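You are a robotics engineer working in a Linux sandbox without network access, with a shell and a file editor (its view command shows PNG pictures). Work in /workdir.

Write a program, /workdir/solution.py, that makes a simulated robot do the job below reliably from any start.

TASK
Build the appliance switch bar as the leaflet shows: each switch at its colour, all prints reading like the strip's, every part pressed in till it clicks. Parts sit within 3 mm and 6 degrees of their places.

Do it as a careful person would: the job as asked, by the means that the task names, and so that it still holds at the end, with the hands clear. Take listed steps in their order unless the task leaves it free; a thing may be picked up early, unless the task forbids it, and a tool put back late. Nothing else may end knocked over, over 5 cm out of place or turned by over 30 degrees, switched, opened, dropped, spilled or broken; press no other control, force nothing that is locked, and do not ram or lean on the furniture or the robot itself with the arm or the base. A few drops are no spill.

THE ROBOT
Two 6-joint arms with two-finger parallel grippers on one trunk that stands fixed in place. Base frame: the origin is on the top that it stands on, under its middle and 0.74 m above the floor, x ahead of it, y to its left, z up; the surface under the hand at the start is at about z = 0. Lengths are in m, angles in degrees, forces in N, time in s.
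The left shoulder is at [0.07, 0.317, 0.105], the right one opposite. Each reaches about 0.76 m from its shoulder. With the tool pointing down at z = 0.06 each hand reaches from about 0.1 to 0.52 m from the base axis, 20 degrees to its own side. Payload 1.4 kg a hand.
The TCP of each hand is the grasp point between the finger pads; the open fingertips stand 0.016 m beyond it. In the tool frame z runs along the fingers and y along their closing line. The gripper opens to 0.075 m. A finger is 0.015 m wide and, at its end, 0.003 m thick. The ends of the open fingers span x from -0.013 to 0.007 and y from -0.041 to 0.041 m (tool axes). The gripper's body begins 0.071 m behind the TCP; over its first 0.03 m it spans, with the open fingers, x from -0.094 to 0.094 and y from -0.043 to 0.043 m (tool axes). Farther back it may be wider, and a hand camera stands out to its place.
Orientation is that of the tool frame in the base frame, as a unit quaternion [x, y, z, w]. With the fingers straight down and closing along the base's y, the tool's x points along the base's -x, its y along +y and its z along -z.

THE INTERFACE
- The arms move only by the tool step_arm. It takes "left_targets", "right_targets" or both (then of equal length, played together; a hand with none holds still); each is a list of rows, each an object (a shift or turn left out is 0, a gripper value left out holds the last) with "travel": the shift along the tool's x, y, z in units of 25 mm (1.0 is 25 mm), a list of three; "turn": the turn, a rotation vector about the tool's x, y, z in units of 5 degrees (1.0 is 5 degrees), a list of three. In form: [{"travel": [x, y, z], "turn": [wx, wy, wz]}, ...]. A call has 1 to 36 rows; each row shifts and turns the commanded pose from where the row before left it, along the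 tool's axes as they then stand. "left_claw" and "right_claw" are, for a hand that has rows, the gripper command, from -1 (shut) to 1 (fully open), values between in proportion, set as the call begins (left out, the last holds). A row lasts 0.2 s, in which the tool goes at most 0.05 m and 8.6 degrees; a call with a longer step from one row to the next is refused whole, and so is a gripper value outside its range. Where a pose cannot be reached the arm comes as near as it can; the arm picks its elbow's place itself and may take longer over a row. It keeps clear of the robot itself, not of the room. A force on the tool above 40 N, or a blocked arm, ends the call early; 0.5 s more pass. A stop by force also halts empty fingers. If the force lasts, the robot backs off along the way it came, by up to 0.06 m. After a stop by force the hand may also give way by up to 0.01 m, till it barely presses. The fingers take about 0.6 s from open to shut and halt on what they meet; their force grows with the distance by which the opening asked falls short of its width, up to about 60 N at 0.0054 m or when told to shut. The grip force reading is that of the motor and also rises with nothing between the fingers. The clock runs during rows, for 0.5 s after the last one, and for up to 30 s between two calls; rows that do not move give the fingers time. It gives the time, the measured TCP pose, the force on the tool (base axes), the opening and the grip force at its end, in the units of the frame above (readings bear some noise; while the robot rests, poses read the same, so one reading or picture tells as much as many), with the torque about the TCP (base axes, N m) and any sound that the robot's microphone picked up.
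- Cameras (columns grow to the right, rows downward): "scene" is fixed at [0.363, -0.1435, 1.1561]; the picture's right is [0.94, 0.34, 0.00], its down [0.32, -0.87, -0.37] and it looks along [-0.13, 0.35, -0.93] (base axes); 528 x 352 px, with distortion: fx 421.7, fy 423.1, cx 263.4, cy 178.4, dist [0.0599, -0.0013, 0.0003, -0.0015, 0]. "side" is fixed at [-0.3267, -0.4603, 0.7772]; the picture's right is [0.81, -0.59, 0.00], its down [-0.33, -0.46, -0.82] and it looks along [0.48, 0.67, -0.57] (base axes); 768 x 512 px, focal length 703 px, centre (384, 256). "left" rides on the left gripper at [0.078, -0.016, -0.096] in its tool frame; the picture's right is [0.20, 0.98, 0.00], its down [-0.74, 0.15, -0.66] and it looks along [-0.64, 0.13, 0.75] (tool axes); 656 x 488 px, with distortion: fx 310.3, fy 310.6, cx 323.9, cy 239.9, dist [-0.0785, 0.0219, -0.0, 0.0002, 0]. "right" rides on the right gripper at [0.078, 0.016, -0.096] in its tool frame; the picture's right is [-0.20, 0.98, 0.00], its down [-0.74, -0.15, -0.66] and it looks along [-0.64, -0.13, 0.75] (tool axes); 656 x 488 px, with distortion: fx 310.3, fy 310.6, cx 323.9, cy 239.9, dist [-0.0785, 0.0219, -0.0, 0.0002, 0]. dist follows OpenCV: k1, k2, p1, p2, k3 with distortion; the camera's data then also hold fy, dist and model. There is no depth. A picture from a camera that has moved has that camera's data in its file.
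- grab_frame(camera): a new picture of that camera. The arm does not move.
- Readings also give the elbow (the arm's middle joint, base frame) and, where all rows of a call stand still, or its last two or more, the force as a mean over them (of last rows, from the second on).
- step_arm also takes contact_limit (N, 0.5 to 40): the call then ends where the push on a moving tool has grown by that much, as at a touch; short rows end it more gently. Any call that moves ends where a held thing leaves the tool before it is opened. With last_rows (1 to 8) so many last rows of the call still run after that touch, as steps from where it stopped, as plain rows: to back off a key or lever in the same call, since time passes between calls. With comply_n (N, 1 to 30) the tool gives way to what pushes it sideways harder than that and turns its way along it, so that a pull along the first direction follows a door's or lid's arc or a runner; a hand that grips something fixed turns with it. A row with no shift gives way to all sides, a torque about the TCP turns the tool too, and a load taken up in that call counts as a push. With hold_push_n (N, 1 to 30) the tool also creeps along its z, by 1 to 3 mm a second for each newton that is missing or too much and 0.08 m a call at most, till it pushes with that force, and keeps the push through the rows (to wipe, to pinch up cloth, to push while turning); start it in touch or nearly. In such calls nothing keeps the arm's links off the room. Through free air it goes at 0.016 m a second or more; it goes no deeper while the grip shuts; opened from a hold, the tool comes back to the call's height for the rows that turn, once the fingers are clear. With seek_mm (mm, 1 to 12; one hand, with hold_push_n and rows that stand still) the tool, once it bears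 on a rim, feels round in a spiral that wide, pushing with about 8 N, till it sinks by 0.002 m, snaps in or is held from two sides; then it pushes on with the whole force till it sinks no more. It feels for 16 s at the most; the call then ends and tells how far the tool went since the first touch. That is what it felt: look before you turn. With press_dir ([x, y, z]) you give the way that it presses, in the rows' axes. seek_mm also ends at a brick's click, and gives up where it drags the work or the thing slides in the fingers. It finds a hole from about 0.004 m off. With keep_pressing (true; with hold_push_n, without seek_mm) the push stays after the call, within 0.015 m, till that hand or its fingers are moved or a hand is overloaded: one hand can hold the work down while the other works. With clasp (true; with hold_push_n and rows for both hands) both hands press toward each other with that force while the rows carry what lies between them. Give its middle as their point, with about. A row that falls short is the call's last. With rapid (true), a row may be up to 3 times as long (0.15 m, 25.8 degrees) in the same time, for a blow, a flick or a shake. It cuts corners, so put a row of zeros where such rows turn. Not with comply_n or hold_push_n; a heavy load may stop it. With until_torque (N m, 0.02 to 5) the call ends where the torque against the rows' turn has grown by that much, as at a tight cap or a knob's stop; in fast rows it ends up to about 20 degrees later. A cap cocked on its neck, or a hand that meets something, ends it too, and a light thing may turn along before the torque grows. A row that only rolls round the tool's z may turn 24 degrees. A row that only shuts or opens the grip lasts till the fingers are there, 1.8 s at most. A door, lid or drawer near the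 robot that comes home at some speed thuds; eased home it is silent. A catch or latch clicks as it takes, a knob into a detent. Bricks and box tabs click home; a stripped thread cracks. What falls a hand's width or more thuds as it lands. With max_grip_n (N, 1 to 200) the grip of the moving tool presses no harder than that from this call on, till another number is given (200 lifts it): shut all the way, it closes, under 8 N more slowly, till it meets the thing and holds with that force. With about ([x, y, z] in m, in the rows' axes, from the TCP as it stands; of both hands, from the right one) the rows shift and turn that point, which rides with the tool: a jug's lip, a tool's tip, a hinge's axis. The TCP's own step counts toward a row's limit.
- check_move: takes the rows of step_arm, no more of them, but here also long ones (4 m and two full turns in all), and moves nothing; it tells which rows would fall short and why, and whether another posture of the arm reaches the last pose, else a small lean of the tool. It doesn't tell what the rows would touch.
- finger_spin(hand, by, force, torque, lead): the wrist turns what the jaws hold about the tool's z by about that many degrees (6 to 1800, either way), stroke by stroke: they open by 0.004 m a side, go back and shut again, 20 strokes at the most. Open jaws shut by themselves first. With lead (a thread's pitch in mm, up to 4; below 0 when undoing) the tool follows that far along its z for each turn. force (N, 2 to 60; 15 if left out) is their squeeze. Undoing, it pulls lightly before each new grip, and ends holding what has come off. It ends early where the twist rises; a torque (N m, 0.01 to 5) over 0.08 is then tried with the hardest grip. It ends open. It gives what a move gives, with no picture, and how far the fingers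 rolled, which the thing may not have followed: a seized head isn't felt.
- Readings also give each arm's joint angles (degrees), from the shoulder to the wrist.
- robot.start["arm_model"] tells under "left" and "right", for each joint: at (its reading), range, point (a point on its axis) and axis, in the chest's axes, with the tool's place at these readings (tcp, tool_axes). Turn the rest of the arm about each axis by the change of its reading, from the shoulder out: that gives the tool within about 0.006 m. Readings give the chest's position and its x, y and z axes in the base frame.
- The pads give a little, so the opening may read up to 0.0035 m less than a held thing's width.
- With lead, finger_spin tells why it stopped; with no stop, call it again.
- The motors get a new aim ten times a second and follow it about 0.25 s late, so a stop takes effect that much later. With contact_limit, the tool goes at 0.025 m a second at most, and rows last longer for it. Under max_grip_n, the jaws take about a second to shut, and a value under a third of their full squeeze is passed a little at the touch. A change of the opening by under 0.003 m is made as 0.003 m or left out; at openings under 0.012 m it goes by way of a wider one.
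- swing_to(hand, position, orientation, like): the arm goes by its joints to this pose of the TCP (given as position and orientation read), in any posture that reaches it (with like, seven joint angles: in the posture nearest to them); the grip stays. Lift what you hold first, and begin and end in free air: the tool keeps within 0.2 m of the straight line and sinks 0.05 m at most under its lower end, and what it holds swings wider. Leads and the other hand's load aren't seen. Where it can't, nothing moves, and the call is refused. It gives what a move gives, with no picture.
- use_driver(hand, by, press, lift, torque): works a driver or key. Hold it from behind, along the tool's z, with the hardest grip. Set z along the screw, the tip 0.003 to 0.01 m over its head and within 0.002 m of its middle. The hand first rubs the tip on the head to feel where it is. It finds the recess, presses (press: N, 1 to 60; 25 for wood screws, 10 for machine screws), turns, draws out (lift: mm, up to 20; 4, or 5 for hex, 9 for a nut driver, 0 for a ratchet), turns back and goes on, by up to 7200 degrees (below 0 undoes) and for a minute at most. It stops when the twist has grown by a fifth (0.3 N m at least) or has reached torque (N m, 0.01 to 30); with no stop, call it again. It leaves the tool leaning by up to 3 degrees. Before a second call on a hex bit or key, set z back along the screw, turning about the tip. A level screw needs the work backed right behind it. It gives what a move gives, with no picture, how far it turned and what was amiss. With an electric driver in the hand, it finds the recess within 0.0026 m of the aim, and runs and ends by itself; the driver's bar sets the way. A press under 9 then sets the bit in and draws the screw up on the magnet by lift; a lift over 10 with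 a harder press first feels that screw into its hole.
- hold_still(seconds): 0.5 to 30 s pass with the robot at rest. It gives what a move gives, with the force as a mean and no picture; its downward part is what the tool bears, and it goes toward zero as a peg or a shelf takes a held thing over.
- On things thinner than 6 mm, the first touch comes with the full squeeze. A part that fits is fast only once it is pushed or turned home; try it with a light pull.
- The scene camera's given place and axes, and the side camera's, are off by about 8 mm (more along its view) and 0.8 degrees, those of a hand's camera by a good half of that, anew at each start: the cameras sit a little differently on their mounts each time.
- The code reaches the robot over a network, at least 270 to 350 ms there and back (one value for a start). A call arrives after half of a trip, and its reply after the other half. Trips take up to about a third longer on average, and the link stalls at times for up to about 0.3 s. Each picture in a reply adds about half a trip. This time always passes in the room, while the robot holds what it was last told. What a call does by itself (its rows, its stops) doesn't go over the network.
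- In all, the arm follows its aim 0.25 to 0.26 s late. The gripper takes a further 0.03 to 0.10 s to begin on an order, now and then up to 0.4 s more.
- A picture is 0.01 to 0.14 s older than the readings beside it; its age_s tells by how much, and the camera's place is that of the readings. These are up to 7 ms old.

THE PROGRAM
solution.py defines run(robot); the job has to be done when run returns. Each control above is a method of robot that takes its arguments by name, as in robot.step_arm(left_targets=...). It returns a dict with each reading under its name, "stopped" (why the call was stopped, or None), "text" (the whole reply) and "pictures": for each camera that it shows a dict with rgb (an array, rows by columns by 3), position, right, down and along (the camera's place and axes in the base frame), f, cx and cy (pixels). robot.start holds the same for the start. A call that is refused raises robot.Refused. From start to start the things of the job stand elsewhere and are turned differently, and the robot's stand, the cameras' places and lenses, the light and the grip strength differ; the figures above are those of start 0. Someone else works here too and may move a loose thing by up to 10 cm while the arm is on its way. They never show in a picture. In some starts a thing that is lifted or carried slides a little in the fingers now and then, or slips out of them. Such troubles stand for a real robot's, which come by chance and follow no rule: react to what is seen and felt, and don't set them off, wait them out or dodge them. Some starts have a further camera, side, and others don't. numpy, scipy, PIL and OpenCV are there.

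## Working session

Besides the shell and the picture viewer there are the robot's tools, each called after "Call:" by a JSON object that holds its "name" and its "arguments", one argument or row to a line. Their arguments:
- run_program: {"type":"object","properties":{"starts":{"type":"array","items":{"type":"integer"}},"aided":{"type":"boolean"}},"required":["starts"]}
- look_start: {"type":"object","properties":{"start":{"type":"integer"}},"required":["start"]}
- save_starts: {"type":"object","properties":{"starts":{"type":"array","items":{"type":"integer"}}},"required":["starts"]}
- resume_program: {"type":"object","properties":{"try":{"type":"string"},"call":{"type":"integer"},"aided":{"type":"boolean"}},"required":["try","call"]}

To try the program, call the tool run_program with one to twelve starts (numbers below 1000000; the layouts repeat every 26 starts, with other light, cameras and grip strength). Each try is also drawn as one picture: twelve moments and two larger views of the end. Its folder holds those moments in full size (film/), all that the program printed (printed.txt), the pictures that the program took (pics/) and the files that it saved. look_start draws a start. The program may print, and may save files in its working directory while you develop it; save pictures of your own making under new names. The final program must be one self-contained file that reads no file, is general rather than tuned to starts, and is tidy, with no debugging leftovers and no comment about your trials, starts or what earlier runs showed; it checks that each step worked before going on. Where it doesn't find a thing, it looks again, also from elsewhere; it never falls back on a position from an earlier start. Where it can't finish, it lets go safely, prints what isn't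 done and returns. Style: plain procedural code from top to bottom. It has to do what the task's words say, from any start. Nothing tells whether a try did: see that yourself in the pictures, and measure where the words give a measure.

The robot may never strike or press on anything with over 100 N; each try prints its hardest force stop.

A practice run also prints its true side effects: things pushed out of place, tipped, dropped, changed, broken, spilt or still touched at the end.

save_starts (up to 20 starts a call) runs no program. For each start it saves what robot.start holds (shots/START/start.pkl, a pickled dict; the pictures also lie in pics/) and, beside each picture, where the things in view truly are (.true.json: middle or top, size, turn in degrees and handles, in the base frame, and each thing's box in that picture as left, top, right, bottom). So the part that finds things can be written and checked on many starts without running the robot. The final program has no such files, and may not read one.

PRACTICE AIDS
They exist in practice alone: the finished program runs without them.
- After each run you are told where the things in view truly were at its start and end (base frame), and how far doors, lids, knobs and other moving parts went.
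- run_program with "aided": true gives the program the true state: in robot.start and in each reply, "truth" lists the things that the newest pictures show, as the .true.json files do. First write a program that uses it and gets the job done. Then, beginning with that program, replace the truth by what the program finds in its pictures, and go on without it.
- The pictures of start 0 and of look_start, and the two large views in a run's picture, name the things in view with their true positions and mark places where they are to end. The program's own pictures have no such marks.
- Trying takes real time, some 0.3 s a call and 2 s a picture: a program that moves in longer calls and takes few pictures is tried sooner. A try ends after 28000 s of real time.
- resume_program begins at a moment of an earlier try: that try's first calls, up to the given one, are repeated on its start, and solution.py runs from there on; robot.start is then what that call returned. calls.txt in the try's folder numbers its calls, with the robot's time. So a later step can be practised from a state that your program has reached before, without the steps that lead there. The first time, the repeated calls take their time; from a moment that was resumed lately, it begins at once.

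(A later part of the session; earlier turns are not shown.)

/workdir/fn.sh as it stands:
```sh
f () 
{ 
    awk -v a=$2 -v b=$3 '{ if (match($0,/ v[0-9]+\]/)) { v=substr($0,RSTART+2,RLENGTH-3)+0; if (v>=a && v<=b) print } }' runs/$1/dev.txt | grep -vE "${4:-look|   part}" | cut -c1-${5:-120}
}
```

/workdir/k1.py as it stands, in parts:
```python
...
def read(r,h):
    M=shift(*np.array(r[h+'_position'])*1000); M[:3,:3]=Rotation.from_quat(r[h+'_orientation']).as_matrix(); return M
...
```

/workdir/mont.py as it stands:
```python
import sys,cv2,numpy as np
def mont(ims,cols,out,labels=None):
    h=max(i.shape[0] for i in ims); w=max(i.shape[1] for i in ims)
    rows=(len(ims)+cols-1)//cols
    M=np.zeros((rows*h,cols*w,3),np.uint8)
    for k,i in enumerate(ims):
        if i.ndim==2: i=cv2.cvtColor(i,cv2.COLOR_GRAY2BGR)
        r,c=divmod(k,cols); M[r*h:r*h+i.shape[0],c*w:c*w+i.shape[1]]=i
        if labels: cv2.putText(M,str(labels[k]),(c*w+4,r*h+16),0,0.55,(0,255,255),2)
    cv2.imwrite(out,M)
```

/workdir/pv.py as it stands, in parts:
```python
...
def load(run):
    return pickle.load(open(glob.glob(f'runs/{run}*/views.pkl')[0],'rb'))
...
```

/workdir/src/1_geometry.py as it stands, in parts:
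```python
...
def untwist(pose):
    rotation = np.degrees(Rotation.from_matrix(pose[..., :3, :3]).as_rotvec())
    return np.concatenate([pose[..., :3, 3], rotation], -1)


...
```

```bash
cd /workdir; python sm.py 036; cat runs/036_start8?/printed.txt | head
```

```text
036_start78 .GRO .GRO? press@28 .GRI ....b GRE ..BLU .!no clear way for arm@60 ...b seek@77 RED .!no clear way for arm@77 ...YEL ...FUS ..FUS ....FUS ....FUS .PLA  real time 791 cpu 68 mem 267 
036_start79 .GRO .GRO .GRI ...GRE ........RED ......BLU ....YEL ..FUS? press@95 ..FUS? press@105 ..FUS ..FUS .PLA  real time 739 cpu 64 mem 247 
036_start80 .GRO .GRO .GRI ...b GRE ...BLU ...YEL ......b seek@88 b !did not go in@88 .RED ...FUS .!no clear way for arm@104 ..FUS ...FUS .!no clear way for arm@122 .!no clear way for arm@122 .!no clear way for arm@122 shove@122 ...FUS? press@136 .PLA  real time 906 cpu 88 mem 269 
036_start81 .GRO .GRO .GRI ..RED ..b seek@56 BLU ...GRE .......YEL ...FUS ...FUS ..FUS ..FUS? press@122 .PLA  real time 783 cpu 61 mem 257 
036_start82 .GRO .GRO .GRI ...BLU ...b YEL ..b seek@65 RED? press@66 ........b seek@97 b !did not go in@97 .GRE .FUS ..FUS ...FUS ....FUS .PLA?@148 press@149  real time 890 cpu 67 mem 279 
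036_start83 .GRO .GRO? press@32 .GRI ...GRE ..RED ....YEL? press@68 ..BLU .!no clear way for arm@76 ...FUS ...FUS? press@98 ....FUS ....FUS .PLA  real time 860 cpu 71 mem 272 
036_start84 .GRO .GRO .GRI ....b RED ..BLU ...YEL ....b GRE ..FUS ..FUS ...FUS ...FUS .seek@133 PLA  real time 799 cpu 65 mem 263 
036_start85 .GRO .GRO .GRI ..RED ..YEL .....GRE ...b BLU ...b FUS ..FUS ....FUS ...FUS .!fingers did not get ro@111 .PLA  real time 708 cpu 62 mem 266 
036_start86 .GRO .!fingers did not get ro@23 .b !did not go in@41 b !did not go in@56 .GRO .GRI ..BLU ...YEL ....b RED ....GRE ...FUS ..FUS ..FUS ..FUS .PLA  real time 865 cpu 73 mem 286 
036_start87 .GRO .!fingers did not get ro@27 .lost@28 .recons ..GRO .GRI ..BLU ..GRE nograsp@57 ........RED shove@78 ...!fingers did not get ro@84 ..!fingers did not get ro@88 .YEL ..FUS? press@104 ..FUS .!fingers did not get ro@115 shove@115 ..!fingers did not get ro@121 ..FUS .!fingers did not get ro@131 .!fingers did not get ro@132 ..FUS? press@143 .seek@149 PLA?@149 press@150  real time 969 cpu 98 mem 271 
036_start88 .GRO .!fingers did not get ro@27 .!fingers did not get ro@28 .GRO .GRI ...GRE ..!fingers did not get ro@53 .!did not get to its pla@56 .!fingers did not get ro@58 .RED .!fingers did not get ro@63 .!fingers did not get ro@64 .!fingers did not get ro@65 .!fingers did not get ro@66 .!fingers did not get ro@67 shove@67 !fingers did not get be@68 .!fingers did not get ro@69 ...!fingers did not get ro@74 .!fingers did not get ro@75 shove@75 .!fingers did not get ro@78 .!fingers did not get ro@79 ..!fingers did not get ro@81 .!fingers did not get ro@82 .!fingers did not get ro@83 shove@83 !fingers did not get be@84 ..!fingers did not get ro@88 .!did not get to its pla@91 .!fingers did not get ro@93 shove@93 .!fingers did not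 get ro@96 .!fingers did not get ro@97 .!fingers did not get ro@98 .!fingers did not get ro@99 shove@99 !fingers did not get be@100 .!fingers did not get ro@101 shove@101 !fingers did not get be@102 ..BLU .!fingers did not get ro@111 .!fingers did not get ro@112 ..b seek@132 b !did not go in@132 b YEL ..!slip@142 .FUS ..FUS ..FUS ..FUS .PLA  real time 1116 cpu 171 mem 284 
036_start89 .GRO .GRO? press@27 .GRI ...b GRE ...BLU ...b RED ....YEL .!no clear way for arm@80 ..FUS ..FUS ...FUS .!no clear way for arm@107 .!no clear way for arm@107 .!no clear way for arm@107 shove@107 !no clear way for arm@107 .!no clear way for arm@107 shove@107 !no clear way for arm@107 .!no clear way for arm@110 .!no clear way for arm@110 .!no clear way for arm@110 shove@110 !no clear way for arm@110 shove@110 !no clear way for arm@110 shovex2@110 !no clear way for arm@111 .!no clear way for arm@111 nograsp@112 shove@112 !no clear way for arm@112 shovex2@112 !no clear way for arm@113 shove@113 !no clear way for arm@113 shove@113 lost@115 ....FUS .PLA  real time 875 cpu 117 mem 265 
```

View /workdir/runs/036_start88/film.png

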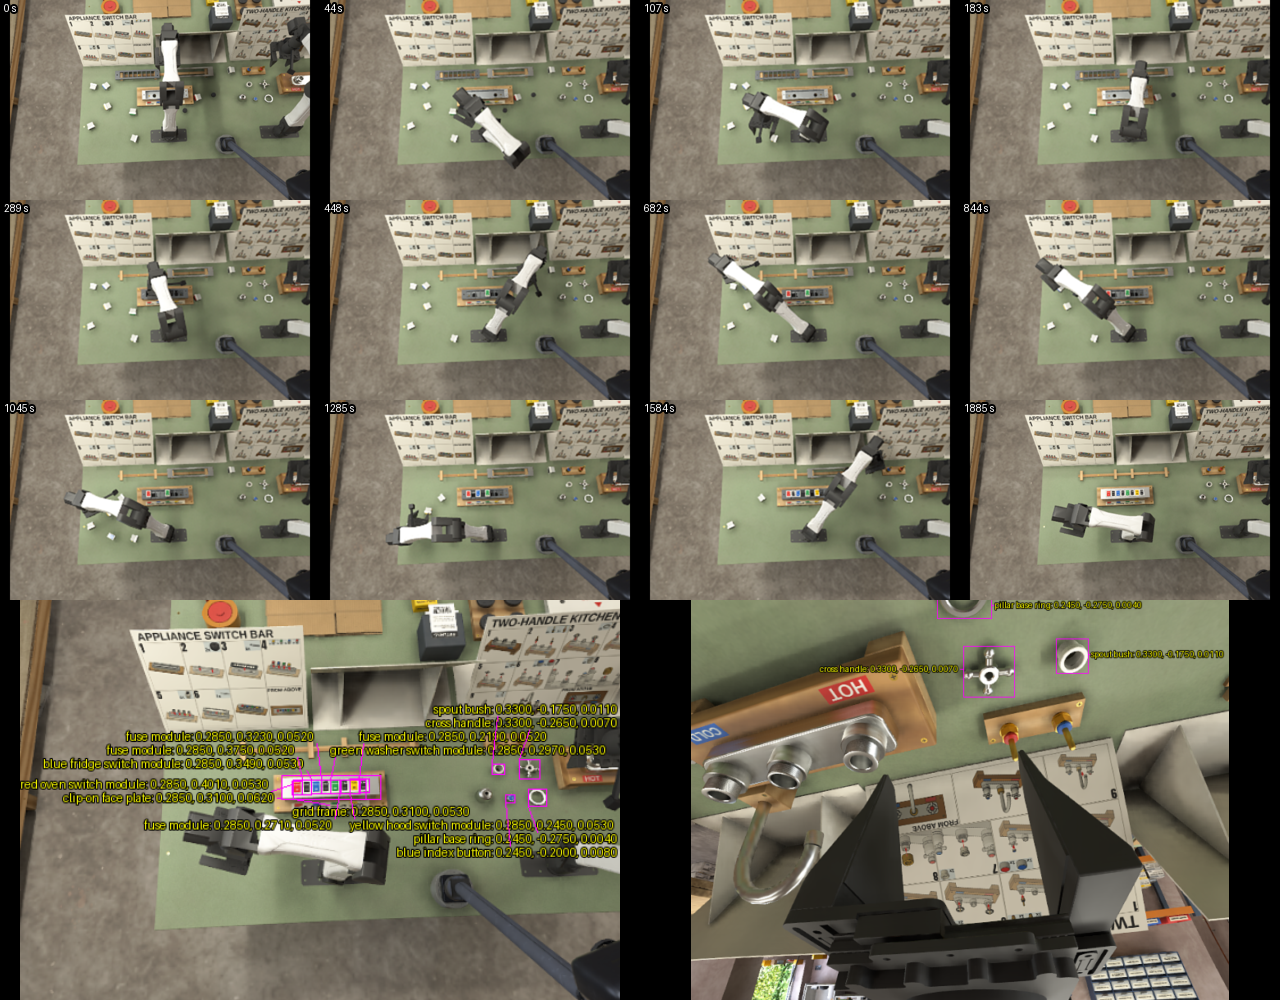

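```bash
cd /workdir; . ./fn.sh; grep -E "arrive|TROUBLE|  down" runs/036_start88/dev.txt | cut -c1-210 | head -70
```

```text
[82 164s v22]   arrive [-4.  -2.1 -2.5] dq [-0.3 -0.3  0.8 -0.2 -0.9  0.9] q [-32. -15. 141.  51.  -2. -16.] gap [5.6] [-1.4, 1.1, -0.7]
[106 206s v27]   arrive [-2.8 -5.5 -4.2] dq [-0.8 -0.5  1.7 -0.8 -0.8  0.6] q [-50.  16. 110.  42.  -1.  -4.] gap [5.1] [-0.6, 0.9, -0.3]
[106 206s v27] TROUBLE the fingers did not get round the part
[112 218s v28]   arrive [-0.4 -6.1 -3.5] dq [-1.2 -0.3  1.2 -0.5 -1.1 -0. ] q [-51.  18. 107.  49. -12. -49.] gap [5.4] [-0.4, 1.4, -0.6]
[112 218s v28] TROUBLE the fingers did not get round the part
[118 233s v29]   arrive [-1.4 -5.3 -3.6] dq [-0.9 -0.5  1.5 -0.8 -0.8  0.2] q [-49.  17. 108.  46.  11.  40.] gap [5.6] [-1.7, 1.0, -1.0]
[141 275s v34]   arrive [2.9 3.5 5.2] dq [-0.7 -0.3 -0.7  0.4 -0.3  0.4] q [ 29.  37.  77.  68.   0. -61.] gap [15.] [-0.6, -1.2, 0.5]
[167 321s v39]   arrive [-2.4  2.8  0.8] dq [-0.3  0.2 -0.4 -0.2 -0.1  0.9] q [ 45.   4. 124.  56.  -0.  53.] gap [13.] [0.1, 0.5, -0.4]
[176 337s v41]   down [0.3 3.7 3.6] [-0.3, -0.5, 0.6]
[183 352s v42]   arrive [-0.1  3.7  1.9] dq [-0.5  0.3 -0.8  0.6  0.1  1.1] q [ 61.   8. 124.  32.  40.  63.] gap [10.] [0.1, -0.1, -0.6]
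[192 371s v44]   down [-0.6  3.5  2.1] [-1.3, -2.0, 0.2]
[199 385s v45]   arrive [-1.9  4.4  2.7] dq [-0.6  0.2 -0.9  0.1  0.2  0.5] q [ 63.   5. 118.  59.  -0. -86.] gap [25.8] [0.7, 0.7, 1.0]
[226 438s v50]   arrive [-1.1 -5.1 -1.5] dq [-1.1 -0.6  1.2 -0.2 -0.8  0.3] q [-43.  11. 114.  58.   0.  33.] gap [3.8] [-1.2, 0.6, -0.5]
[234 452s v52]   down [ 0.6 -5.3  0.1] [0.3, 0.6, 1.1]
[242 472s v53]   arrive [2.5 6.6 5.1] dq [-0.7 -0.4 -0.5  0.1  0.1  0.5] q [40. 46. 64. 72. -9. 91.] gap [16.4] [2.4, 1.6, 0.7]
[242 472s v53] TROUBLE the fingers did not get round the part
[248 488s v54]   arrive [-1.  -6.6 -0.8] dq [-1.3 -0.9  1.4 -0.4 -0.9  0.5] q [-52.   4. 131.  23. -37. -52.] gap [7.4] [-0.1, 0.9, 0.0]
[258 508s v56]   down [-1.  -7.4 -1.3] [-0.9, -0.9, 0.2]
[258 508s v56] TROUBLE the part did not get to its place
[264 519s v57]   down [-1.9 -5.8 -1.3] [-0.1, -0.5, -0.6]
[272 538s v58]   arrive [-1.8 -6.9 -1.8] dq [-1.1 -0.9  1.5 -0.4 -1.   0.2] q [-43.  17. 105.  61.   1. -71.] gap [22.1] [-0.3, -0.2, -0.2]
[272 538s v58] TROUBLE the fingers did not get round the part
[278 550s v59]   arrive [-0.8 -6.7 -1.1] dq [-1.1 -0.8  1.2 -0.3 -0.9 -0.1] q [-43.  17. 105.  61.   1. -71.] gap [22.7] [-1.2, -0.7, 0.1]
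[303 599s v63]   arrive [-0.1  5.7  9. ] dq [-0.5 -0.6 -1.   0.4 -0.2  0.6] q [40. 45. 64. 72. -9. 91.] gap [15.1] [0.1, -1.2, -0.4]
[303 599s v63] TROUBLE the fingers did not get round the part
[309 613s v64]   arrive [0.5 6.2 8.9] dq [-0.6 -0.6 -0.9  0.4 -0.3  0.8] q [ 37.  47.  65.  71. -18.  88.] gap [15.9] [3.2, 1.1, 0.7]
[309 613s v64] TROUBLE the fingers did not get round the part
[315 628s v65]   arrive [-0.5  6.2  7.4] dq [-0.5 -0.1 -1.3  0.5 -0.5  0.4] q [ 34.  48.  66.  70. -27.  84.] gap [14.9] [0.4, -0.2, -0.2]
[315 628s v65] TROUBLE the fingers did not get round the part
[321 646s v66]   arrive [-2.   5.6  6.3] dq [-0.7  0.3 -2.1  1.2  0.   0.7] q [ 66.  36.  78.  69.   0. -50.] gap [18.3] [0.9, 0.9, 0.1]
[321 646s v66] TROUBLE the fingers did not get round the part
[327 659s v67]   arrive [0.4 5.7 7.4] dq [-0.6  0.7 -2.9  1.9  0.1  0.9] q [  65.   55.   53.   69.   27. -100.] gap [11.3] [-1.0, -3.0, -0.1]
[327 659s v67] TROUBLE the fingers did not get round the part
[334 678s v68] TROUBLE the fingers did not get behind the part
[341 693s v69]   arrive [-2.4  4.2  6.1] dq [-0.5  0.1 -1.7  0.9  0.   0.7] q [ 66.  35.  79.  68.   0. -49.] gap [18.] [-0.9, -1.1, -0.4]
[341 693s v69] TROUBLE the fingers did not get round the part
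[347 707s v70]   arrive [1.1 4.3 3.1] dq [-0.5  0.6 -1.7  1.   0.1  0.8] q [  65.   55.   55.   68.   28. -100.] gap [11.3] [0.0, 1.7, -0.5]
[357 724s v72]   down [-2.5  1.9  4.2] [0.2, 0.1, -0.2]
[367 752s v74]   arrive [1.1 4.9 6.9] dq [-0.7 -0.6 -0.2 -0.  -0.8  0.7] q [ 37.  46.  66.  71. -19.  88.] gap [16.7] [-2.2, -1.4, -0.7]
[367 752s v74] TROUBLE the fingers did not get round the part
[373 769s v75]   arrive [-1.2  4.8  5.9] dq [-0.5 -0.4 -0.6  0.1  0.1  0.8] q [ 56.  20. 102.  45. -24. -57.] gap [15.2] [-0.7, -0.4, -0.7]
[373 769s v75] TROUBLE the fingers did not get round the part
[391 817s v78]   arrive [1.1 4.9 6.8] dq [-0.6 -0.2 -1.1  0.7 -0.1  0.7] q [49. 49. 56. 66. -4.  6.] gap [14.5] [-2.8, -2.1, -1.0]
[391 817s v78] TROUBLE the fingers did not get round the part
[398 834s v79]   arrive [-1.6  4.6  6.3] dq [-0.5 -0.5 -0.7  0.  -0.1  1. ] q [ 56.  21. 102.  45. -24. -57.] gap [15.7] [-1.8, -1.4, -0.5]
[398 834s v79] TROUBLE the fingers did not get round the part
[408 851s v81]   arrive [0.4 4.5 6.5] dq [-0.5 -0.5 -0.5  0.2 -0.1  0.8] q [50. 35. 82. 41. -3.  7.] gap [12.2] [-0.7, -1.1, 0.2]
[408 851s v81] TROUBLE the fingers did not get round the part
[414 864s v82]   arrive [-0.5  4.8  7.4] dq [-0.5 -0.3 -1.1  0.4 -0.1  0.9] q [49. 48. 56. 65. -4.  6.] gap [14.7] [-3.1, -3.2, -1.5]
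[414 864s v82] TROUBLE the fingers did not get round the part
[420 878s v83]   arrive [-0.7  5.5  7. ] dq [-0.6 -0.  -1.5  0.6 -0.1  0.9] q [49. 49. 56. 65. -4.  6.] gap [14.2] [0.1, 0.7, -0.1]
[420 878s v83] TROUBLE the fingers did not get round the part
[427 896s v84] TROUBLE the fingers did not get behind the part
[434 913s v85]   arrive [0.8 5.1 4.7] dq [-0.5 -0.2 -0.5  0.2  0.3  0.9] q [ 51.  26. 100.  19.  -0.   9.] gap [9.4] [0.7, -0.4, -0.8]
[443 929s v87]   down [-0.7  4.1  4.8] [0.7, 0.0, 0.1]
[452 951s v88]   arrive [-2.   4.7  6. ] dq [-0.4  0.2 -1.6  1.3  0.2  1. ] q [ 61.  22. 107.  24.  32.  43.] gap [5.1] [0.1, 0.9, -0.6]
[452 951s v88] TROUBLE the fingers did not get round the part
[458 964s v89]   arrive [-1.1  2.7  6.3] dq [-0.1 -0.1 -1.3  1.4  0.6  1.2] q [ 61.  21. 107.  23.  33.  43.] gap [6.1] [-1.6, -2.1, -0.1]
[468 985s v91]   down [-6.2  3.1  1.4] [0.6, 0.4, -0.7]
[468 985s v91] TROUBLE the part did not get to its place
[474 998s v92]   down [-6.3  2.   1.1] [0.2, 0.0, -0.8]
[481 1018s v93]   arrive [-7.7  1.2  3.3] dq [-0.2  0.9 -2.   0.3  0.3  1.2] q [ 92.  16. 105.  61.  -0. -56.] gap [26.8] [0.3, 2.8, 0.4]
[481 1018s v93] TROUBLE the fingers did not get round the part
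[498 1058s v96]   arrive [-7.8  1.6  2.9] dq [-0.2  1.  -1.9  0.3  0.4  0.9] q [ 92.  16. 105.  61.   0. -57.] gap [26.6] [-0.1, -1.5, -0.2]
[498 1058s v96] TROUBLE the fingers did not get round the part
[504 1075s v97]   arrive [-6.8  0.3  1.9] dq [ 0.3  0.4 -0.8 -0.3 -0.   1.7] q [ 79.   8. 115.  59.   0. 111.] gap [25.4] [1.2, -1.0, -1.0]
[504 1075s v97] TROUBLE the fingers did not get round the part
[510 1093s v98]   arrive [-6.7  1.5  3.1] dq [-0.2  0.8 -1.8  0.3  0.5  1.2] q [ 92.  16. 105.  61.   0. -56.] gap [27.] [0.5, -0.1, 1.0]
[510 1093s v98] TROUBLE the fingers did not get round the part
[516 1105s v99]   arrive [-8.2  1.   2.8] dq [-0.1  1.1 -2.1  0.3  0.5  1.5] q [ 92.  16. 105.  61.   0. -56.] gap [26.4] [-0.3, -0.5, -0.3]
```

```bash
cd /workdir; . ./fn.sh; f 036_start89 105 117 "   part" 170 | head -80
```

```text
[528 1057s v105] look left at [-15.4  -0.2  98. ] q [ -1.  -8. 118.  72.   4.  89.] placed bias [ 0.  -0.1 -0.5 -0.1 -0.1  0.2]
[528 1057s v105]   hold 0.84 0.85 n 145 w 37.0 [-0.  0.  0.  0. -0.  0.]
[528 1057s v105]   line [1.2, -0.3, -1.1, -0.5, -0.7, 0.1] True
[530 1059s v106] look left at [-17.3  -0.1  98.8] q [ -1.  -8. 118.  72.   4.  89.] placed bias [ 0.4 -0.1 -0.2  0.  -0.1 -0. ]
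[530 1059s v106]   hold 0.87 0.87 n 141 w 37.0 [-0. -0.  0.  0. -0.  0.]
[530 1059s v106]   line [-1.1, -0.2, -0.4, -0.3, -0.1, 0.0] True
[532 1061s v107] look left at [-16.   -0.3  98.6] q [ -1.  -8. 118.  72.   4.  89.] placed bias [ 0.2 -0.3 -0.4  0.  -0.1  0.1]
[532 1061s v107]   hold 0.87 0.87 n 143 w 37.0 [ 0.  0. -0.  0.  0.  0.]
[532 1061s v107]   line [0.4, -0.3, -0.6, -0.3, -0.5, 0.0] True
[533 1064s v107]    enter 12.2 reached 11.8 [0.3 0.1] [0.7, 0.6, -0.8]
[534 1067s v107]    enter -1 reached 1.2 [0.5 0.4] [1.0, 0.1, 1.3]
[535 1069s v107]    push 5 f 4.8 moved [-1.   3.9 -1. ]
[536 1071s v107]    push 10 f 9.5 moved [-0.5  3.9 -1.4]
[537 1071s v107]   REPLY step_arm None | ['heard: snap'] ['heard']
[537 1073s v107]    push 15 f 12.4 moved [-0.8  3.6 -2.2]
[538 1075s v107]   FITTED fuse 10 of 10
[540 1080s v107] PICK fuse at [ -81.7 -156.4   11.1] left cost 1 from [ 1.  -0.   0.3] x [ 0.3  0.  -1. ]
[542 1083s v107]   REFUSED [ 77. -17. 140.  66.   6. -40.] goal [ 77. -19. 135.  74.   6. -39.]
[542 1083s v107] TROUBLE no clear way for the arm
[543 1084s v107] PICK fuse at [ -81.7 -156.4   11.1] left cost 1 from [ 1.  -0.  -0.1] x [-0.1  0.  -1. ]
[544 1084s v107]   REFUSED [ 58. -34. 142.  69.  -8. -58.] goal [ 57. -35. 139.  72.  -8. -59.]
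[544 1084s v107] TROUBLE no clear way for the arm
[545 1088s v107] PICK fuse at [ -81.7 -156.4   11.1] left cost 0 from [ 1.  -0.   0.1] x [ 0.1  0.  -1. ]
[546 1088s v107]   REFUSED [ 69. -27. 142.  66.  -0. -48.] goal [ 69. -28. 137.  72.  -0. -48.]
[546 1088s v107] TROUBLE no clear way for the arm
[547 1092s v107] SHOVE fuse [ -81.7 -156.4   11.1] left [-34.9  34.4   0. ]
[549 1098s v107]   REFUSED [ 77. -21. 144.  72.  -0. -58.] goal [ 77. -22. 138.  79.  -0. -59.]
[549 1098s v107] TROUBLE no clear way for the arm
[550 1099s v107] PICK fuse at [ -81.7 -156.4   11.1] left cost 1 from [ 0.9 -0.   0.4] x [ 0.4  0.  -0.9]
[552 1104s v107]   REFUSED [ 82.  -8. 137.  68.  10. -33.] goal [ 83. -10. 132.  76.  10. -33.]
[552 1104s v107] TROUBLE no clear way for the arm
[553 1106s v107] SHOVE fuse [ -81.7 -156.4   11.1] left [-34.2  35.1   0. ]
[555 1111s v107]   REFUSED [ 36. -24. 147.  74.   6.  95.] goal [ 36. -25. 138.  84.   6.  96.]
[555 1111s v107] TROUBLE no clear way for the arm
[560 1117s v108] look left at [  3.2  -0.6 132.6] q [ -9.  -8. 110.  79.   0.  81.] placed bias [-0.1 -0.4 -0.1 -0.  -0.1  0.3]
[563 1121s v109] look left at [ 20.2 -66.4 158.8] q [ -5. -24. 115.  80.   5.  25.] placed bias [-0.1 -0.3 -0.   0.1  0.1  0. ]
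[566 1126s v110] look left at [-113.2 -130.5  147.3] q [ 47. -15. 112.  84.  -0.  17.] placed bias [-0.2  0.6 -0.2  0.1  0.2 -0. ]
[566 1126s v110] PICK module at [ -82.  -156.    10.7] left cost 1 from [ 0.8 -0.   0.5] x [ 0.5  0.  -0.8]
[568 1128s v110]   REFUSED [ 86.   1. 133.  72.  13. -28.] goal [ 87.  -0. 129.  78.  13. -27.]
[568 1128s v110] TROUBLE no clear way for the arm
[569 1130s v110] PICK module at [ -82.  -156.    10.7] left cost 1 from [ 1.  -0.  -0.2] x [-0.2  0.  -1. ]
[570 1130s v110]   REFUSED [ 43. -39. 140.  75. -18. -72.] goal [ 43. -39. 141.  74. -18. -72.]
[570 1130s v110] TROUBLE no clear way for the arm
[571 1132s v110] PICK module at [ -82.  -156.    10.7] left cost 8 from [ 0.9 -0.  -0.4] x [-0.4  0.  -0.9]
[573 1135s v110]   REFUSED [ 27. -38. 139.  80. -27. -90.] goal [ 27. -38. 141.  78. -27. -90.]
[573 1135s v110] TROUBLE no clear way for the arm
[574 1137s v110] SHOVE module [ -82.  -156.    10.7] left [-35.9  33.3   0. ]
[576 1141s v110]   REFUSED [ 48. -25. 146.  72. -14. -73.] goal [ 47. -26. 138.  81. -13. -75.]
[576 1141s v110] TROUBLE no clear way for the arm
[577 1143s v110] SHOVE module [ -82.  -156.    10.7] left [-37.3  31.8   0. ]
[578 1143s v110]   REFUSED [ 24. -20. 148.  67.  -1.  52.] goal [ 24. -22. 139.  78.  -1.  52.]
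[578 1143s v110] TROUBLE no clear way for the arm
[579 1148s v110] SHOVE module [ -82.  -156.    10.7] left [-34.7  34.6   0. ]
[582 1157s v111] look left at [ -58.8 -161.6   63.1] q [ 21. -22. 139.  81.   0.  78.] placed bias [ 0.2 -0.5  0.1  0.  -0.   0.1]
[582 1157s v111]   refit True 0.97 fuse [ 0.2 -0.1 -0.5  0.4  0.3 -0.1]
[582 1157s v111] SHOVE fuse [ -81.5 -155.9   10.8] left [-34.6  34.7   0. ]
[583 1157s v111]   REFUSED [ 90.  -6. 130.  82.  -2. -50.] goal [ 88.  -5. 134.  81.   5. -51.]
[583 1157s v111] TROUBLE no clear way for the arm
[585 1165s v111] PICK fuse at [ -81.5 -155.9   10.8] left cost 8 from [ 1.  -0.   0.1] x [-0.1  0.   1. ]
[587 1170s v111]   REFUSED [ 32. -37. 145.  74.  -0.  95.] goal [ 32. -38. 141.  79.  -0.  95.]
[587 1170s v111] TROUBLE no clear way for the arm
[592 1175s v111]   REPLY step_arm stopped in row 4 (left hand): the arm was blocked (arm near the robot's body); the commanded pose is now the measured one | ['stops so f
[593 1177s v111]   REPLY swing_to None | ['stops so far: 1'] ['stops so far']
[595 1178s v111]   REPLY step_arm None | ['stops so far: 1'] ['stops so far']
[596 1184s v112] look left at [-101.4 -153.1   75.7] q [ 64.   4. 121.  81.   4. -10.] placed bias [ 0.   0.1 -0.3 -0.1 -0.1 -0.1]
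[596 1184s v112] NOGRASP module [ -82.2 -156.3   11. ] 0
[596 1184s v112] SHOVE module [ -82.2 -156.3   11. ] left [-34.8  34.5   0. ]
[597 1184s v112]   REPLY step_arm None | ['stops so far: 1'] ['stops so far']
[598 1188s v112]   REFUSED [ 62. -25. 145.  70.  -6. -56.] goal [ 61. -27. 139.  78.  -6. -57.]
[598 1188s v112] TROUBLE no clear way for the arm
[599 1188s v112]   REPLY step_arm None | ['stops so far: 1'] ['stops so far']
[600 1189s v112]   REPLY step_arm None | ['stops so far: 1'] ['stops so far']
[600 1191s v112] SHOVE module [ -82.2 -156.3   11. ] left [-36.   33.2   0. ]
[602 1191s v112]   REPLY step_arm None | ['stops so far: 1'] ['stops so far']
[603 1201s v113] look left at [ -55.3 -159.1   64.3] q [ 13. -17. 138.  82.  -3.  75.] placed bias [ 0.4 -0.2 -0.4  0.1  0.  -0.1]
[603 1201s v113]   refit True 0.75 fuse [-0.8 -0.2 -0.8  0.  -0.5 -0.1]
[603 1201s v113] SHOVE fuse [ -81.4 -156.2   10.2] left [-39.3  45.3   0. ]
[604 1201s v113]   REFUSED [ 59.  -8. 139.  74.  -8. -50.] goal [ 58. -10. 134.  81.  -8. -51.]
[604 1201s v113] TROUBLE no clear way for the arm
[605 1201s v113]   REPLY step_arm None | ['stops so far: 1'] ['stops so far']
```

```bash
cd /workdir; cat pv.py; cat > dr.py <<'E'
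import sys,pickle,glob,numpy as np
exec(''.join(open(f).read() for f in sorted(glob.glob('src/[1-2]*.py'))))
np.set_printoptions(suppress=True,linewidth=200,precision=1)
for run in sys.argv[1:]:
    L=pickle.load(open(f'runs/{run}/views.pkl','rb'))
    print(run)
    for a in range(0,len(L),12):
        H=[v['hand'] for v in L[a:a+12] if v['hand'].name=='left']
        if not H: continue
        rot=np.mean([untwist(h.read@inv(h.command))[3:] for h in H],0)
        d=np.array([h.read[:3,3]-h.command[:3,3] for h in H])
        print(a,'rot',rot,'mean',d.mean(0),'max %.1f'%norm(d,axis=1).max())
E
python dr.py 036_start88 036_start87 036_start85; grep -c swing_to runs/036_start88/calls.txt; grep -n swing_to runs/036_start88/calls.txt | cut -c1-200
```

```text
import sys,pickle,glob
exec(''.join(open(f).read() for f in sorted(glob.glob('src/[1-9]*.py'))))
from mont import mont
np.set_printoptions(suppress=True,linewidth=200,precision=2)
def load(run):
    return pickle.load(open(glob.glob(f'runs/{run}*/views.pkl')[0],'rb'))
def restore(L,k,parts_from=None):
    e=L[k]; p=dict(e['pic']); p['rgb']=cv2.imdecode(p['rgb'],1)
    v=make_view(p,e['camera']); v.tool=e['tool']; v.placed=e['placed']; v.doubt=e['doubt']; v.screens=e['screens']; v.bias=e['bias']
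    [setattr(h,'aside',np.r_[75*(h.side>0),FOLDED[1:]]) for h in e['hands'].values()]
    [setattr(h,'usable',True) for h in e['hands'].values()]
    job.hands=e['hands']; v.hand=job.hands[e['hand'].name]
    job.parts=L[k if parts_from is None else parts_from]['parts']
    for x in job.parts:
        if not hasattr(x,'evidence'): x.evidence=1000 if x.print_seen else 0
    for x,h in zip(job.parts,e['held']):
        if h and parts_from is None: v.hand.held=x
    return v
def draw(v,items,z=1,box=None,dots=True):
    im=np.clip(v.rgb[:,:,::-1],0,255).astype(np.uint8)
    x0,y0,x1,y1=box or (0,0,*v.size)
    im=cv2.resize(im[y0:y1,x0:x1],None,fx=z,fy=z,interpolation=cv2.INTER_CUBIC)
    for shape,pose in items:
        pts,_=visible_edges(v,shape,pose)
        for x,y in project(v,pts,pose):
            cv2.circle(im,(int(round((x-x0+.5)*z-.5)),int(round((y-y0+.5)*z-.5))),0 if z<3 else 1,(255,0,255),-1)
    return im
def around(v,pt,r):
    x,y=project(v,[pt])[0].astype(int); x=int(np.clip(x,r,v.size[0]-r)); y=int(np.clip(y,r,v.size[1]-r)); return (x-r,y-r,x+r,y+r)
if __name__=='__main__':
    L=load(sys.argv[1]); ims=[]; ks=[int(a) for a in sys.argv[2:]]
    for k in ks:
        v=restore(L,k); items=[(SHAPES[p.kind],v.tool@v.hand.grip if p is v.hand.held else p.pose) for p in job.parts]
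        ims.append(draw(v,items+[(BAR,np.eye(4))] if len(ks)<3 else [],1 if len(ks)>1 else 2))
    mont(ims,min(len(ks),2 if len(ks)<5 else 3),'v/a.png',ks)
036_start88
0 rot [ 0.2 -0.2 -0.5] mean [-0.2  1.  -1.4] max 9.5
12 rot [ 0.5 -0.6 -1.2] mean [2.2 1.9 0.7] max 6.8
24 rot [ 0.7 -0.4 -1.1] mean [-1.8  0.5 -1. ] max 7.1
36 rot [ 0.6 -0.3 -1.1] mean [1.7 1.5 0.9] max 4.4
48 rot [ 0.7 -0.5 -1.2] mean [-4.1  0.4 -1. ] max 10.2
60 rot [ 0.8 -0.3 -1.2] mean [3.4 0.4 4.6] max 12.0
72 rot [ 0.6 -0.3 -1.2] mean [ 3.6 -0.1  5.6] max 8.9
84 rot [ 0.6 -0.2 -1.3] mean [3.3 2.2 3.2] max 7.9
96 rot [ 0.7 -0.4 -1.5] mean [1.7 5.7 2. ] max 7.9
108 rot [ 0.7 -0.3 -1.5] mean [-1.4  2.9  0.2] max 7.9
120 rot [ 0.7 -0.4 -1.3] mean [-7.1  1.2 -1.8] max 8.8
132 rot [ 0.1  0.1 -0.2] mean [-0.7 -0.2 -0.2] max 6.9
144 rot [0.  0.2 0. ] mean [-0.1 -0.2 -0.8] max 3.1
156 rot [-0.1  0.2 -0. ] mean [ 0.2 -1.  -1.6] max 3.8
168 rot [-0.2  0.3 -0.1] mean [ 0.5 -1.2 -1.2] max 6.2
036_start87
0 rot [0. 0. 0.] mean [-0.1 -0.   0.4] max 3.5
12 rot [0.  0.1 0. ] mean [ 0.3  1.  -0.3] max 3.1
24 rot [0.  0.2 0. ] mean [-0.6  0.3 -2.8] max 5.4
36 rot [-0.2  0.1 -0. ] mean [-0.5 -0.4 -3.6] max 7.9
48 rot [-0.2  0.1 -0. ] mean [-0.7  0.2 -4.5] max 7.3
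60 rot [-0.1 -0.   0. ] mean [-1.6  0.5 -5.5] max 7.9
72 rot [-0.1 -0.  -0.1] mean [-1.8  0.3 -5.5] max 9.1
84 rot [-0.3 -0.  -0.1] mean [-2.3 -0.5 -5.8] max 8.7
96 rot [-0.1  0.1 -0.1] mean [-2.5 -0.8 -4.3] max 5.9
108 rot [-0.   0.  -0.1] mean [-1.9 -1.8 -4.9] max 7.5
120 rot [-0.1  0.2 -0.1] mean [-2.4 -1.3 -5. ] max 7.5
132 rot [ 0.   0.2 -0.2] mean [-2.9 -1.6 -5.5] max 9.1
144 rot [-0.2  0.3 -0.1] mean [-2.7 -1.8 -4.9] max 9.7
036_start85
0 rot [-0.1 -0.   0. ] mean [-0.2  0.3 -0. ] max 1.6
12 rot [ 0.1  0.1 -0. ] mean [-0.1  1.3 -0.7] max 3.2
24 rot [-0.1  0.2 -0.1] mean [ 0.7  1.2 -0.3] max 3.7
36 rot [-0.1  0.1 -0. ] mean [0.7 0.7 0.7] max 3.2
48 rot [-0.2  0.1  0.1] mean [0.2 0.6 0.3] max 2.4
60 rot [-0.2  0.2 -0. ] mean [-0.   0.4 -0.1] max 2.4
72 rot [-0.  -0.1  0. ] mean [-0.4  1.4  0.9] max 3.3
84 rot [-0.2  0.1  0. ] mean [-1.  2.  1.] max 3.9
96 rot [-0.2  0.  -0. ] mean [-0.6  1.9  2.7] max 5.2
108 rot [-0.3 -0.1 -0.2] mean [-0.4  1.8  4.4] max 7.8
4
1:1 1.1 s swing_to
3:3 7.5 s swing_to
670:670 1414.5 s swing_to
724:724 1514.2 s swing_to
```

```bash
cd /workdir; cat ed.py; cat > rf.py <<'E'
import sys,pickle,glob,re,numpy as np
exec(''.join(open(f).read() for f in sorted(glob.glob('src/[1-2]*.py'))))
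np.set_printoptions(suppress=True,linewidth=200,precision=1)
R=[]
for d in sorted(glob.glob('runs/03[0-9]*')+glob.glob('runs/02[5-9]*')):
    try: T=open(d+'/dev.txt').read()
    except: continue
    for m in re.finditer(r'REFUSED \[([^\]]*)\] goal \[([^\]]*)\]',T):
        R.append((d[5:],np.array(m[1].split(),float),np.array(m[2].split(),float)))
print(len(R))
import collections
print(collections.Counter(r[0] for r in R))
q=np.array([r[1] for r in R]); pickle.dump(R,open('ref2.pkl','wb'))
for a in q[np.argsort(q[:,1])][::max(1,len(q)//70)]: print(a, 'pitch',a[1:4].sum())
for f in ('refused.pkl','selfb.pkl'):
    x=pickle.load(open(f,'rb')); print(f,type(x),len(x), x[0] if not isinstance(x,dict) else list(x))
E
python rf.py; grep -l "selfb" *.py
```

```text
def sub(f,a,b,n=1):
    f={'G':'src/1_geometry.py','A':'src/2_arm.py','V':'src/3_vision.py','S':'src/4_search.py','P':'src/5_planning.py','H':'src/6_handling.py','J':'src/7_job.py'}.get(f,f)
    s=open(f).read(); assert s.count(a)>=1,(f,a); open(f,'w').write(s.replace(a,b,n))
def cut(f,a,b,new):
    f={'G':'src/1_geometry.py','A':'src/2_arm.py','V':'src/3_vision.py','S':'src/4_search.py','P':'src/5_planning.py','H':'src/6_handling.py','J':'src/7_job.py'}.get(f,f)
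    s=open(f).read(); i=s.index(a); j=s.index(b,i+1) if b else len(s); open(f,'w').write(s[:i]+new+s[j:])
153
Counter({'031_start20': 49, '031_start21': 34, '036_start89': 18, '029_start37': 16, '035_start6': 4, '036_start80': 4, '029_start42': 3, '032_start54': 3, '028_start40': 2, '030_start0': 2, '031_start19': 2, '031_start2': 2, '032_start52': 2, '035_start4': 2, '036_start78': 2, '028_start31': 1, '028_start49': 1, '029_start50': 1, '030_start2': 1, '031_start22': 1, '032_start53': 1, '032_start74': 1, '036_start83': 1})
[ -7. -65. 113.  44.  -7. 106.] pitch 92.0
[ -9. -55. 102.  71.   5. -21.] pitch 118.0
[-66. -50. 156.  46. -34. -46.] pitch 152.0
[ 43. -39. 140.  75. -18. -72.] pitch 176.0
[-30. -38. 141.  75.  15.  72.] pitch 178.0
[ 32. -37. 145.  74.  -0.  95.] pitch 182.0
[-90. -36.  66.  80.  19.  50.] pitch 110.0
[-43. -35. 143.  71.   7.  60.] pitch 179.0
[-135.  -34.   60.   81.   32.  -23.] pitch 107.0
[ 58. -34. 142.  69.  -8. -58.] pitch 177.0
[ 80. -32. 152.  33.  34.  50.] pitch 153.0
[105. -31. 153.  52.  35. -99.] pitch 174.0
[ 104.  -30.  154.   48.   35. -101.] pitch 172.0
[-99. -29. 142.  65.   2.  82.] pitch 178.0
[ 69. -27. 142.  66.  -0. -48.] pitch 181.0
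[ 62. -26. 145.  71.  -8. -61.] pitch 190.0
[ 62. -25. 145.  70.  -6. -56.] pitch 190.0
[-67. -25. 141.  63.   3. -65.] pitch 179.0
[-67. -24. 143.  59.   3. -65.] pitch 178.0
[ -0. -23. 139.  71.   6. -32.] pitch 187.0
[-75. -22. 148.  13.  32.  -4.] pitch 139.0
[ -4. -22. 138.  51.  -3.   2.] pitch 167.0
[-121.  -21.  138.   71.  -14.   59.] pitch 188.0
[ 97. -19.  43.  59. -12.  60.] pitch 83.0
[ 92. -18. 140.  78.   5. -58.] pitch 200.0
[ 78. -18. 138.  70.   6. -38.] pitch 190.0
[ 77. -17. 140.  66.   6. -40.] pitch 189.0
[ 40. -16. 145.  64.  -2. -25.] pitch 193.0
[-72. -15. 143.  17.  32. -32.] pitch 145.0
[ 75. -14. 142.  15. -33.   4.] pitch 143.0
[ 84. -14. 142.  78.   1. -81.] pitch 206.0
[123. -12. 145.  63.  31. -58.] pitch 196.0
[128. -11.  98.  60.   5. -53.] pitch 147.0
[-75. -10. 134.  28.  28. -26.] pitch 152.0
[-52.  -9. 140.  62.  16. -48.] pitch 193.0
[127.  -8.  56.  26.   9.  87.] pitch 74.0
[ 82.  -8. 137.  68.  10. -33.] pitch 197.0
[134.  -7.  85.  74.  31.  15.] pitch 152.0
[112.  -7. 142.  67.  28. -46.] pitch 202.0
[ 90.  -6. 130.  82.  -2. -50.] pitch 206.0
[-70.  -6. 138.  20.  43.  -5.] pitch 152.0
[ 71.  -5. 134.  26. -35.  19.] pitch 155.0
[-136.   -5.  136.   73.  -25.   39.] pitch 204.0
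[ 73.  -4. 131.  30. -39. -16.] pitch 157.0
[131.  -4.  71.  77.  22.  -2.] pitch 144.0
[ 57.  -3. 144.  70.  -4. -73.] pitch 211.0
[126.  -2.  77.  70. -17. -11.] pitch 145.0
[133.  -1.  67.  55.  13. -12.] pitch 121.0
[134.   0. 133.  38.  26. -81.] pitch 171.0
[ 73.   0. 129.  30. -36.   7.] pitch 159.0
[-68.   1. 132.  32.  53.  31.] pitch 165.0
[ 77.   2. 124.  36. -27.  14.] pitch 162.0
[-78.   3. 117.  47.  27.  -4.] pitch 167.0
[125.   4.  63.  80. -34.  22.] pitch 147.0
[ 67.   4. 128.  49. -33. 102.] pitch 181.0
[ 79.   7. 117.  44. -33. -24.] pitch 168.0
[ 79.   8. 115.  46. -27.  -1.] pitch 169.0
[ 71.   8. 120.  43. -42. -10.] pitch 171.0
[ 66.  10. 122.  57. -34. 102.] pitch 189.0
[-74.  10. 115.  48.  34.  -7.] pitch 173.0
[ 70.  11. 116.  52. -47. -41.] pitch 179.0
[ 74.  12. 114.  47. -30.  30.] pitch 173.0
[138.  13. 121.  53.  33. -68.] pitch 187.0
[133.  14. 112.  57.  28. -58.] pitch 183.0
[ 74.  14. 113.  48. -37.   0.] pitch 175.0
[132.  15. 114.  51.  35.  -6.] pitch 180.0
[ 80.  16. 107.  53. -29. -13.] pitch 176.0
[138.  18. 114.  55.  36. -33.] pitch 187.0
[-81.  19.  99.  66.  29.  22.] pitch 184.0
[ 74.  21. 105.  57. -34.  13.] pitch 183.0
[132.  21. 108.  61.  29. -44.] pitch 190.0
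[-78.  25.  96.  69.  30.   8.] pitch 190.0
[-78.  27.  93.  74.  34.  27.] pitch 194.0
[133.  29. 100.  68.  35. -18.] pitch 197.0
[ 81.  31.  87.  75. -27. -14.] pitch 193.0
[-83.  32.  84.  80.  25.  13.] pitch 196.0
[130.  38.  86.  82.  27. -24.] pitch 206.0
refused.pkl <class 'numpy.ndarray'> 56 [-43. -35. 143.  71.   7.  60.]
selfb.pkl <class 'list'> 660 (54, array([[   3.6,   -9.4,  113.4,   74.4,   -8.9, -108.3],
       [   3.7,  -10.7,  114.5,   74.6,   -8.9, -108.2],
       [   3.8,  -12.1,  115.6,   74.9,   -8.9, -108.1],
       [   3.9,  -13.4,  116.6,   75.2,   -8.9, -108. ],
       [   4. ,  -14.7,  117.6,   75.5,   -8.9, -107.9],
       [   4.1,  -16.1,  118.6,   75.9,   -8.9, -107.7],
       [   4.2,  -17.4,  119.5,   76.3,   -8.9, -107.6],
       [   4.3,  -18.8,  120.4,   76.7,   -8.9, -107.5],
       [   4.5,  -20.1,  121.3,   77.1,   -8.9, -107.3],
       [   4.6,  -21.5,  122.2,   77.6,   -8.9, -107.2],
       [   4.8,  -22.9,  123. ,   78.1,   -8.9, -107. ],
       [   5. ,  -24.3,  123.8,   78.7,   -8.9, -106.8],
       [   5.2,  -25.7,  124.6,   79.3,   -8.9, -106.7],
       [   5.4,  -27.1,  125.3,   79.9,   -8.9, -106.5],
       [   5.6,  -28.5,  126.1,   80.5,   -8.9, -106.2],
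       [   5.8,  -29.9,  126.7,   81.2,   -8.9, -106. ],
       [   6.1,  -31.3,  127.4,   81.9,   -8.8, -105.7],
       [   6.4,  -32.7,  128. ,   82.7,   -8.8, -105.5],
       [   6.7,  -34.1,  128.6,   83.5,   -8.8, -105.1],
       [   7. ,  -35.5,  129.2,   84.3,   -8.8, -104.8],
       [   7.4,  -37. ,  129.7,   85.1,   -8.8, -104.4],
       [   7.8,  -38.4,  130.2,   86. ,   -8.8, -104. ]]), 22)
rf.py
t35.py
t36.py
t45.py
t46.py
```

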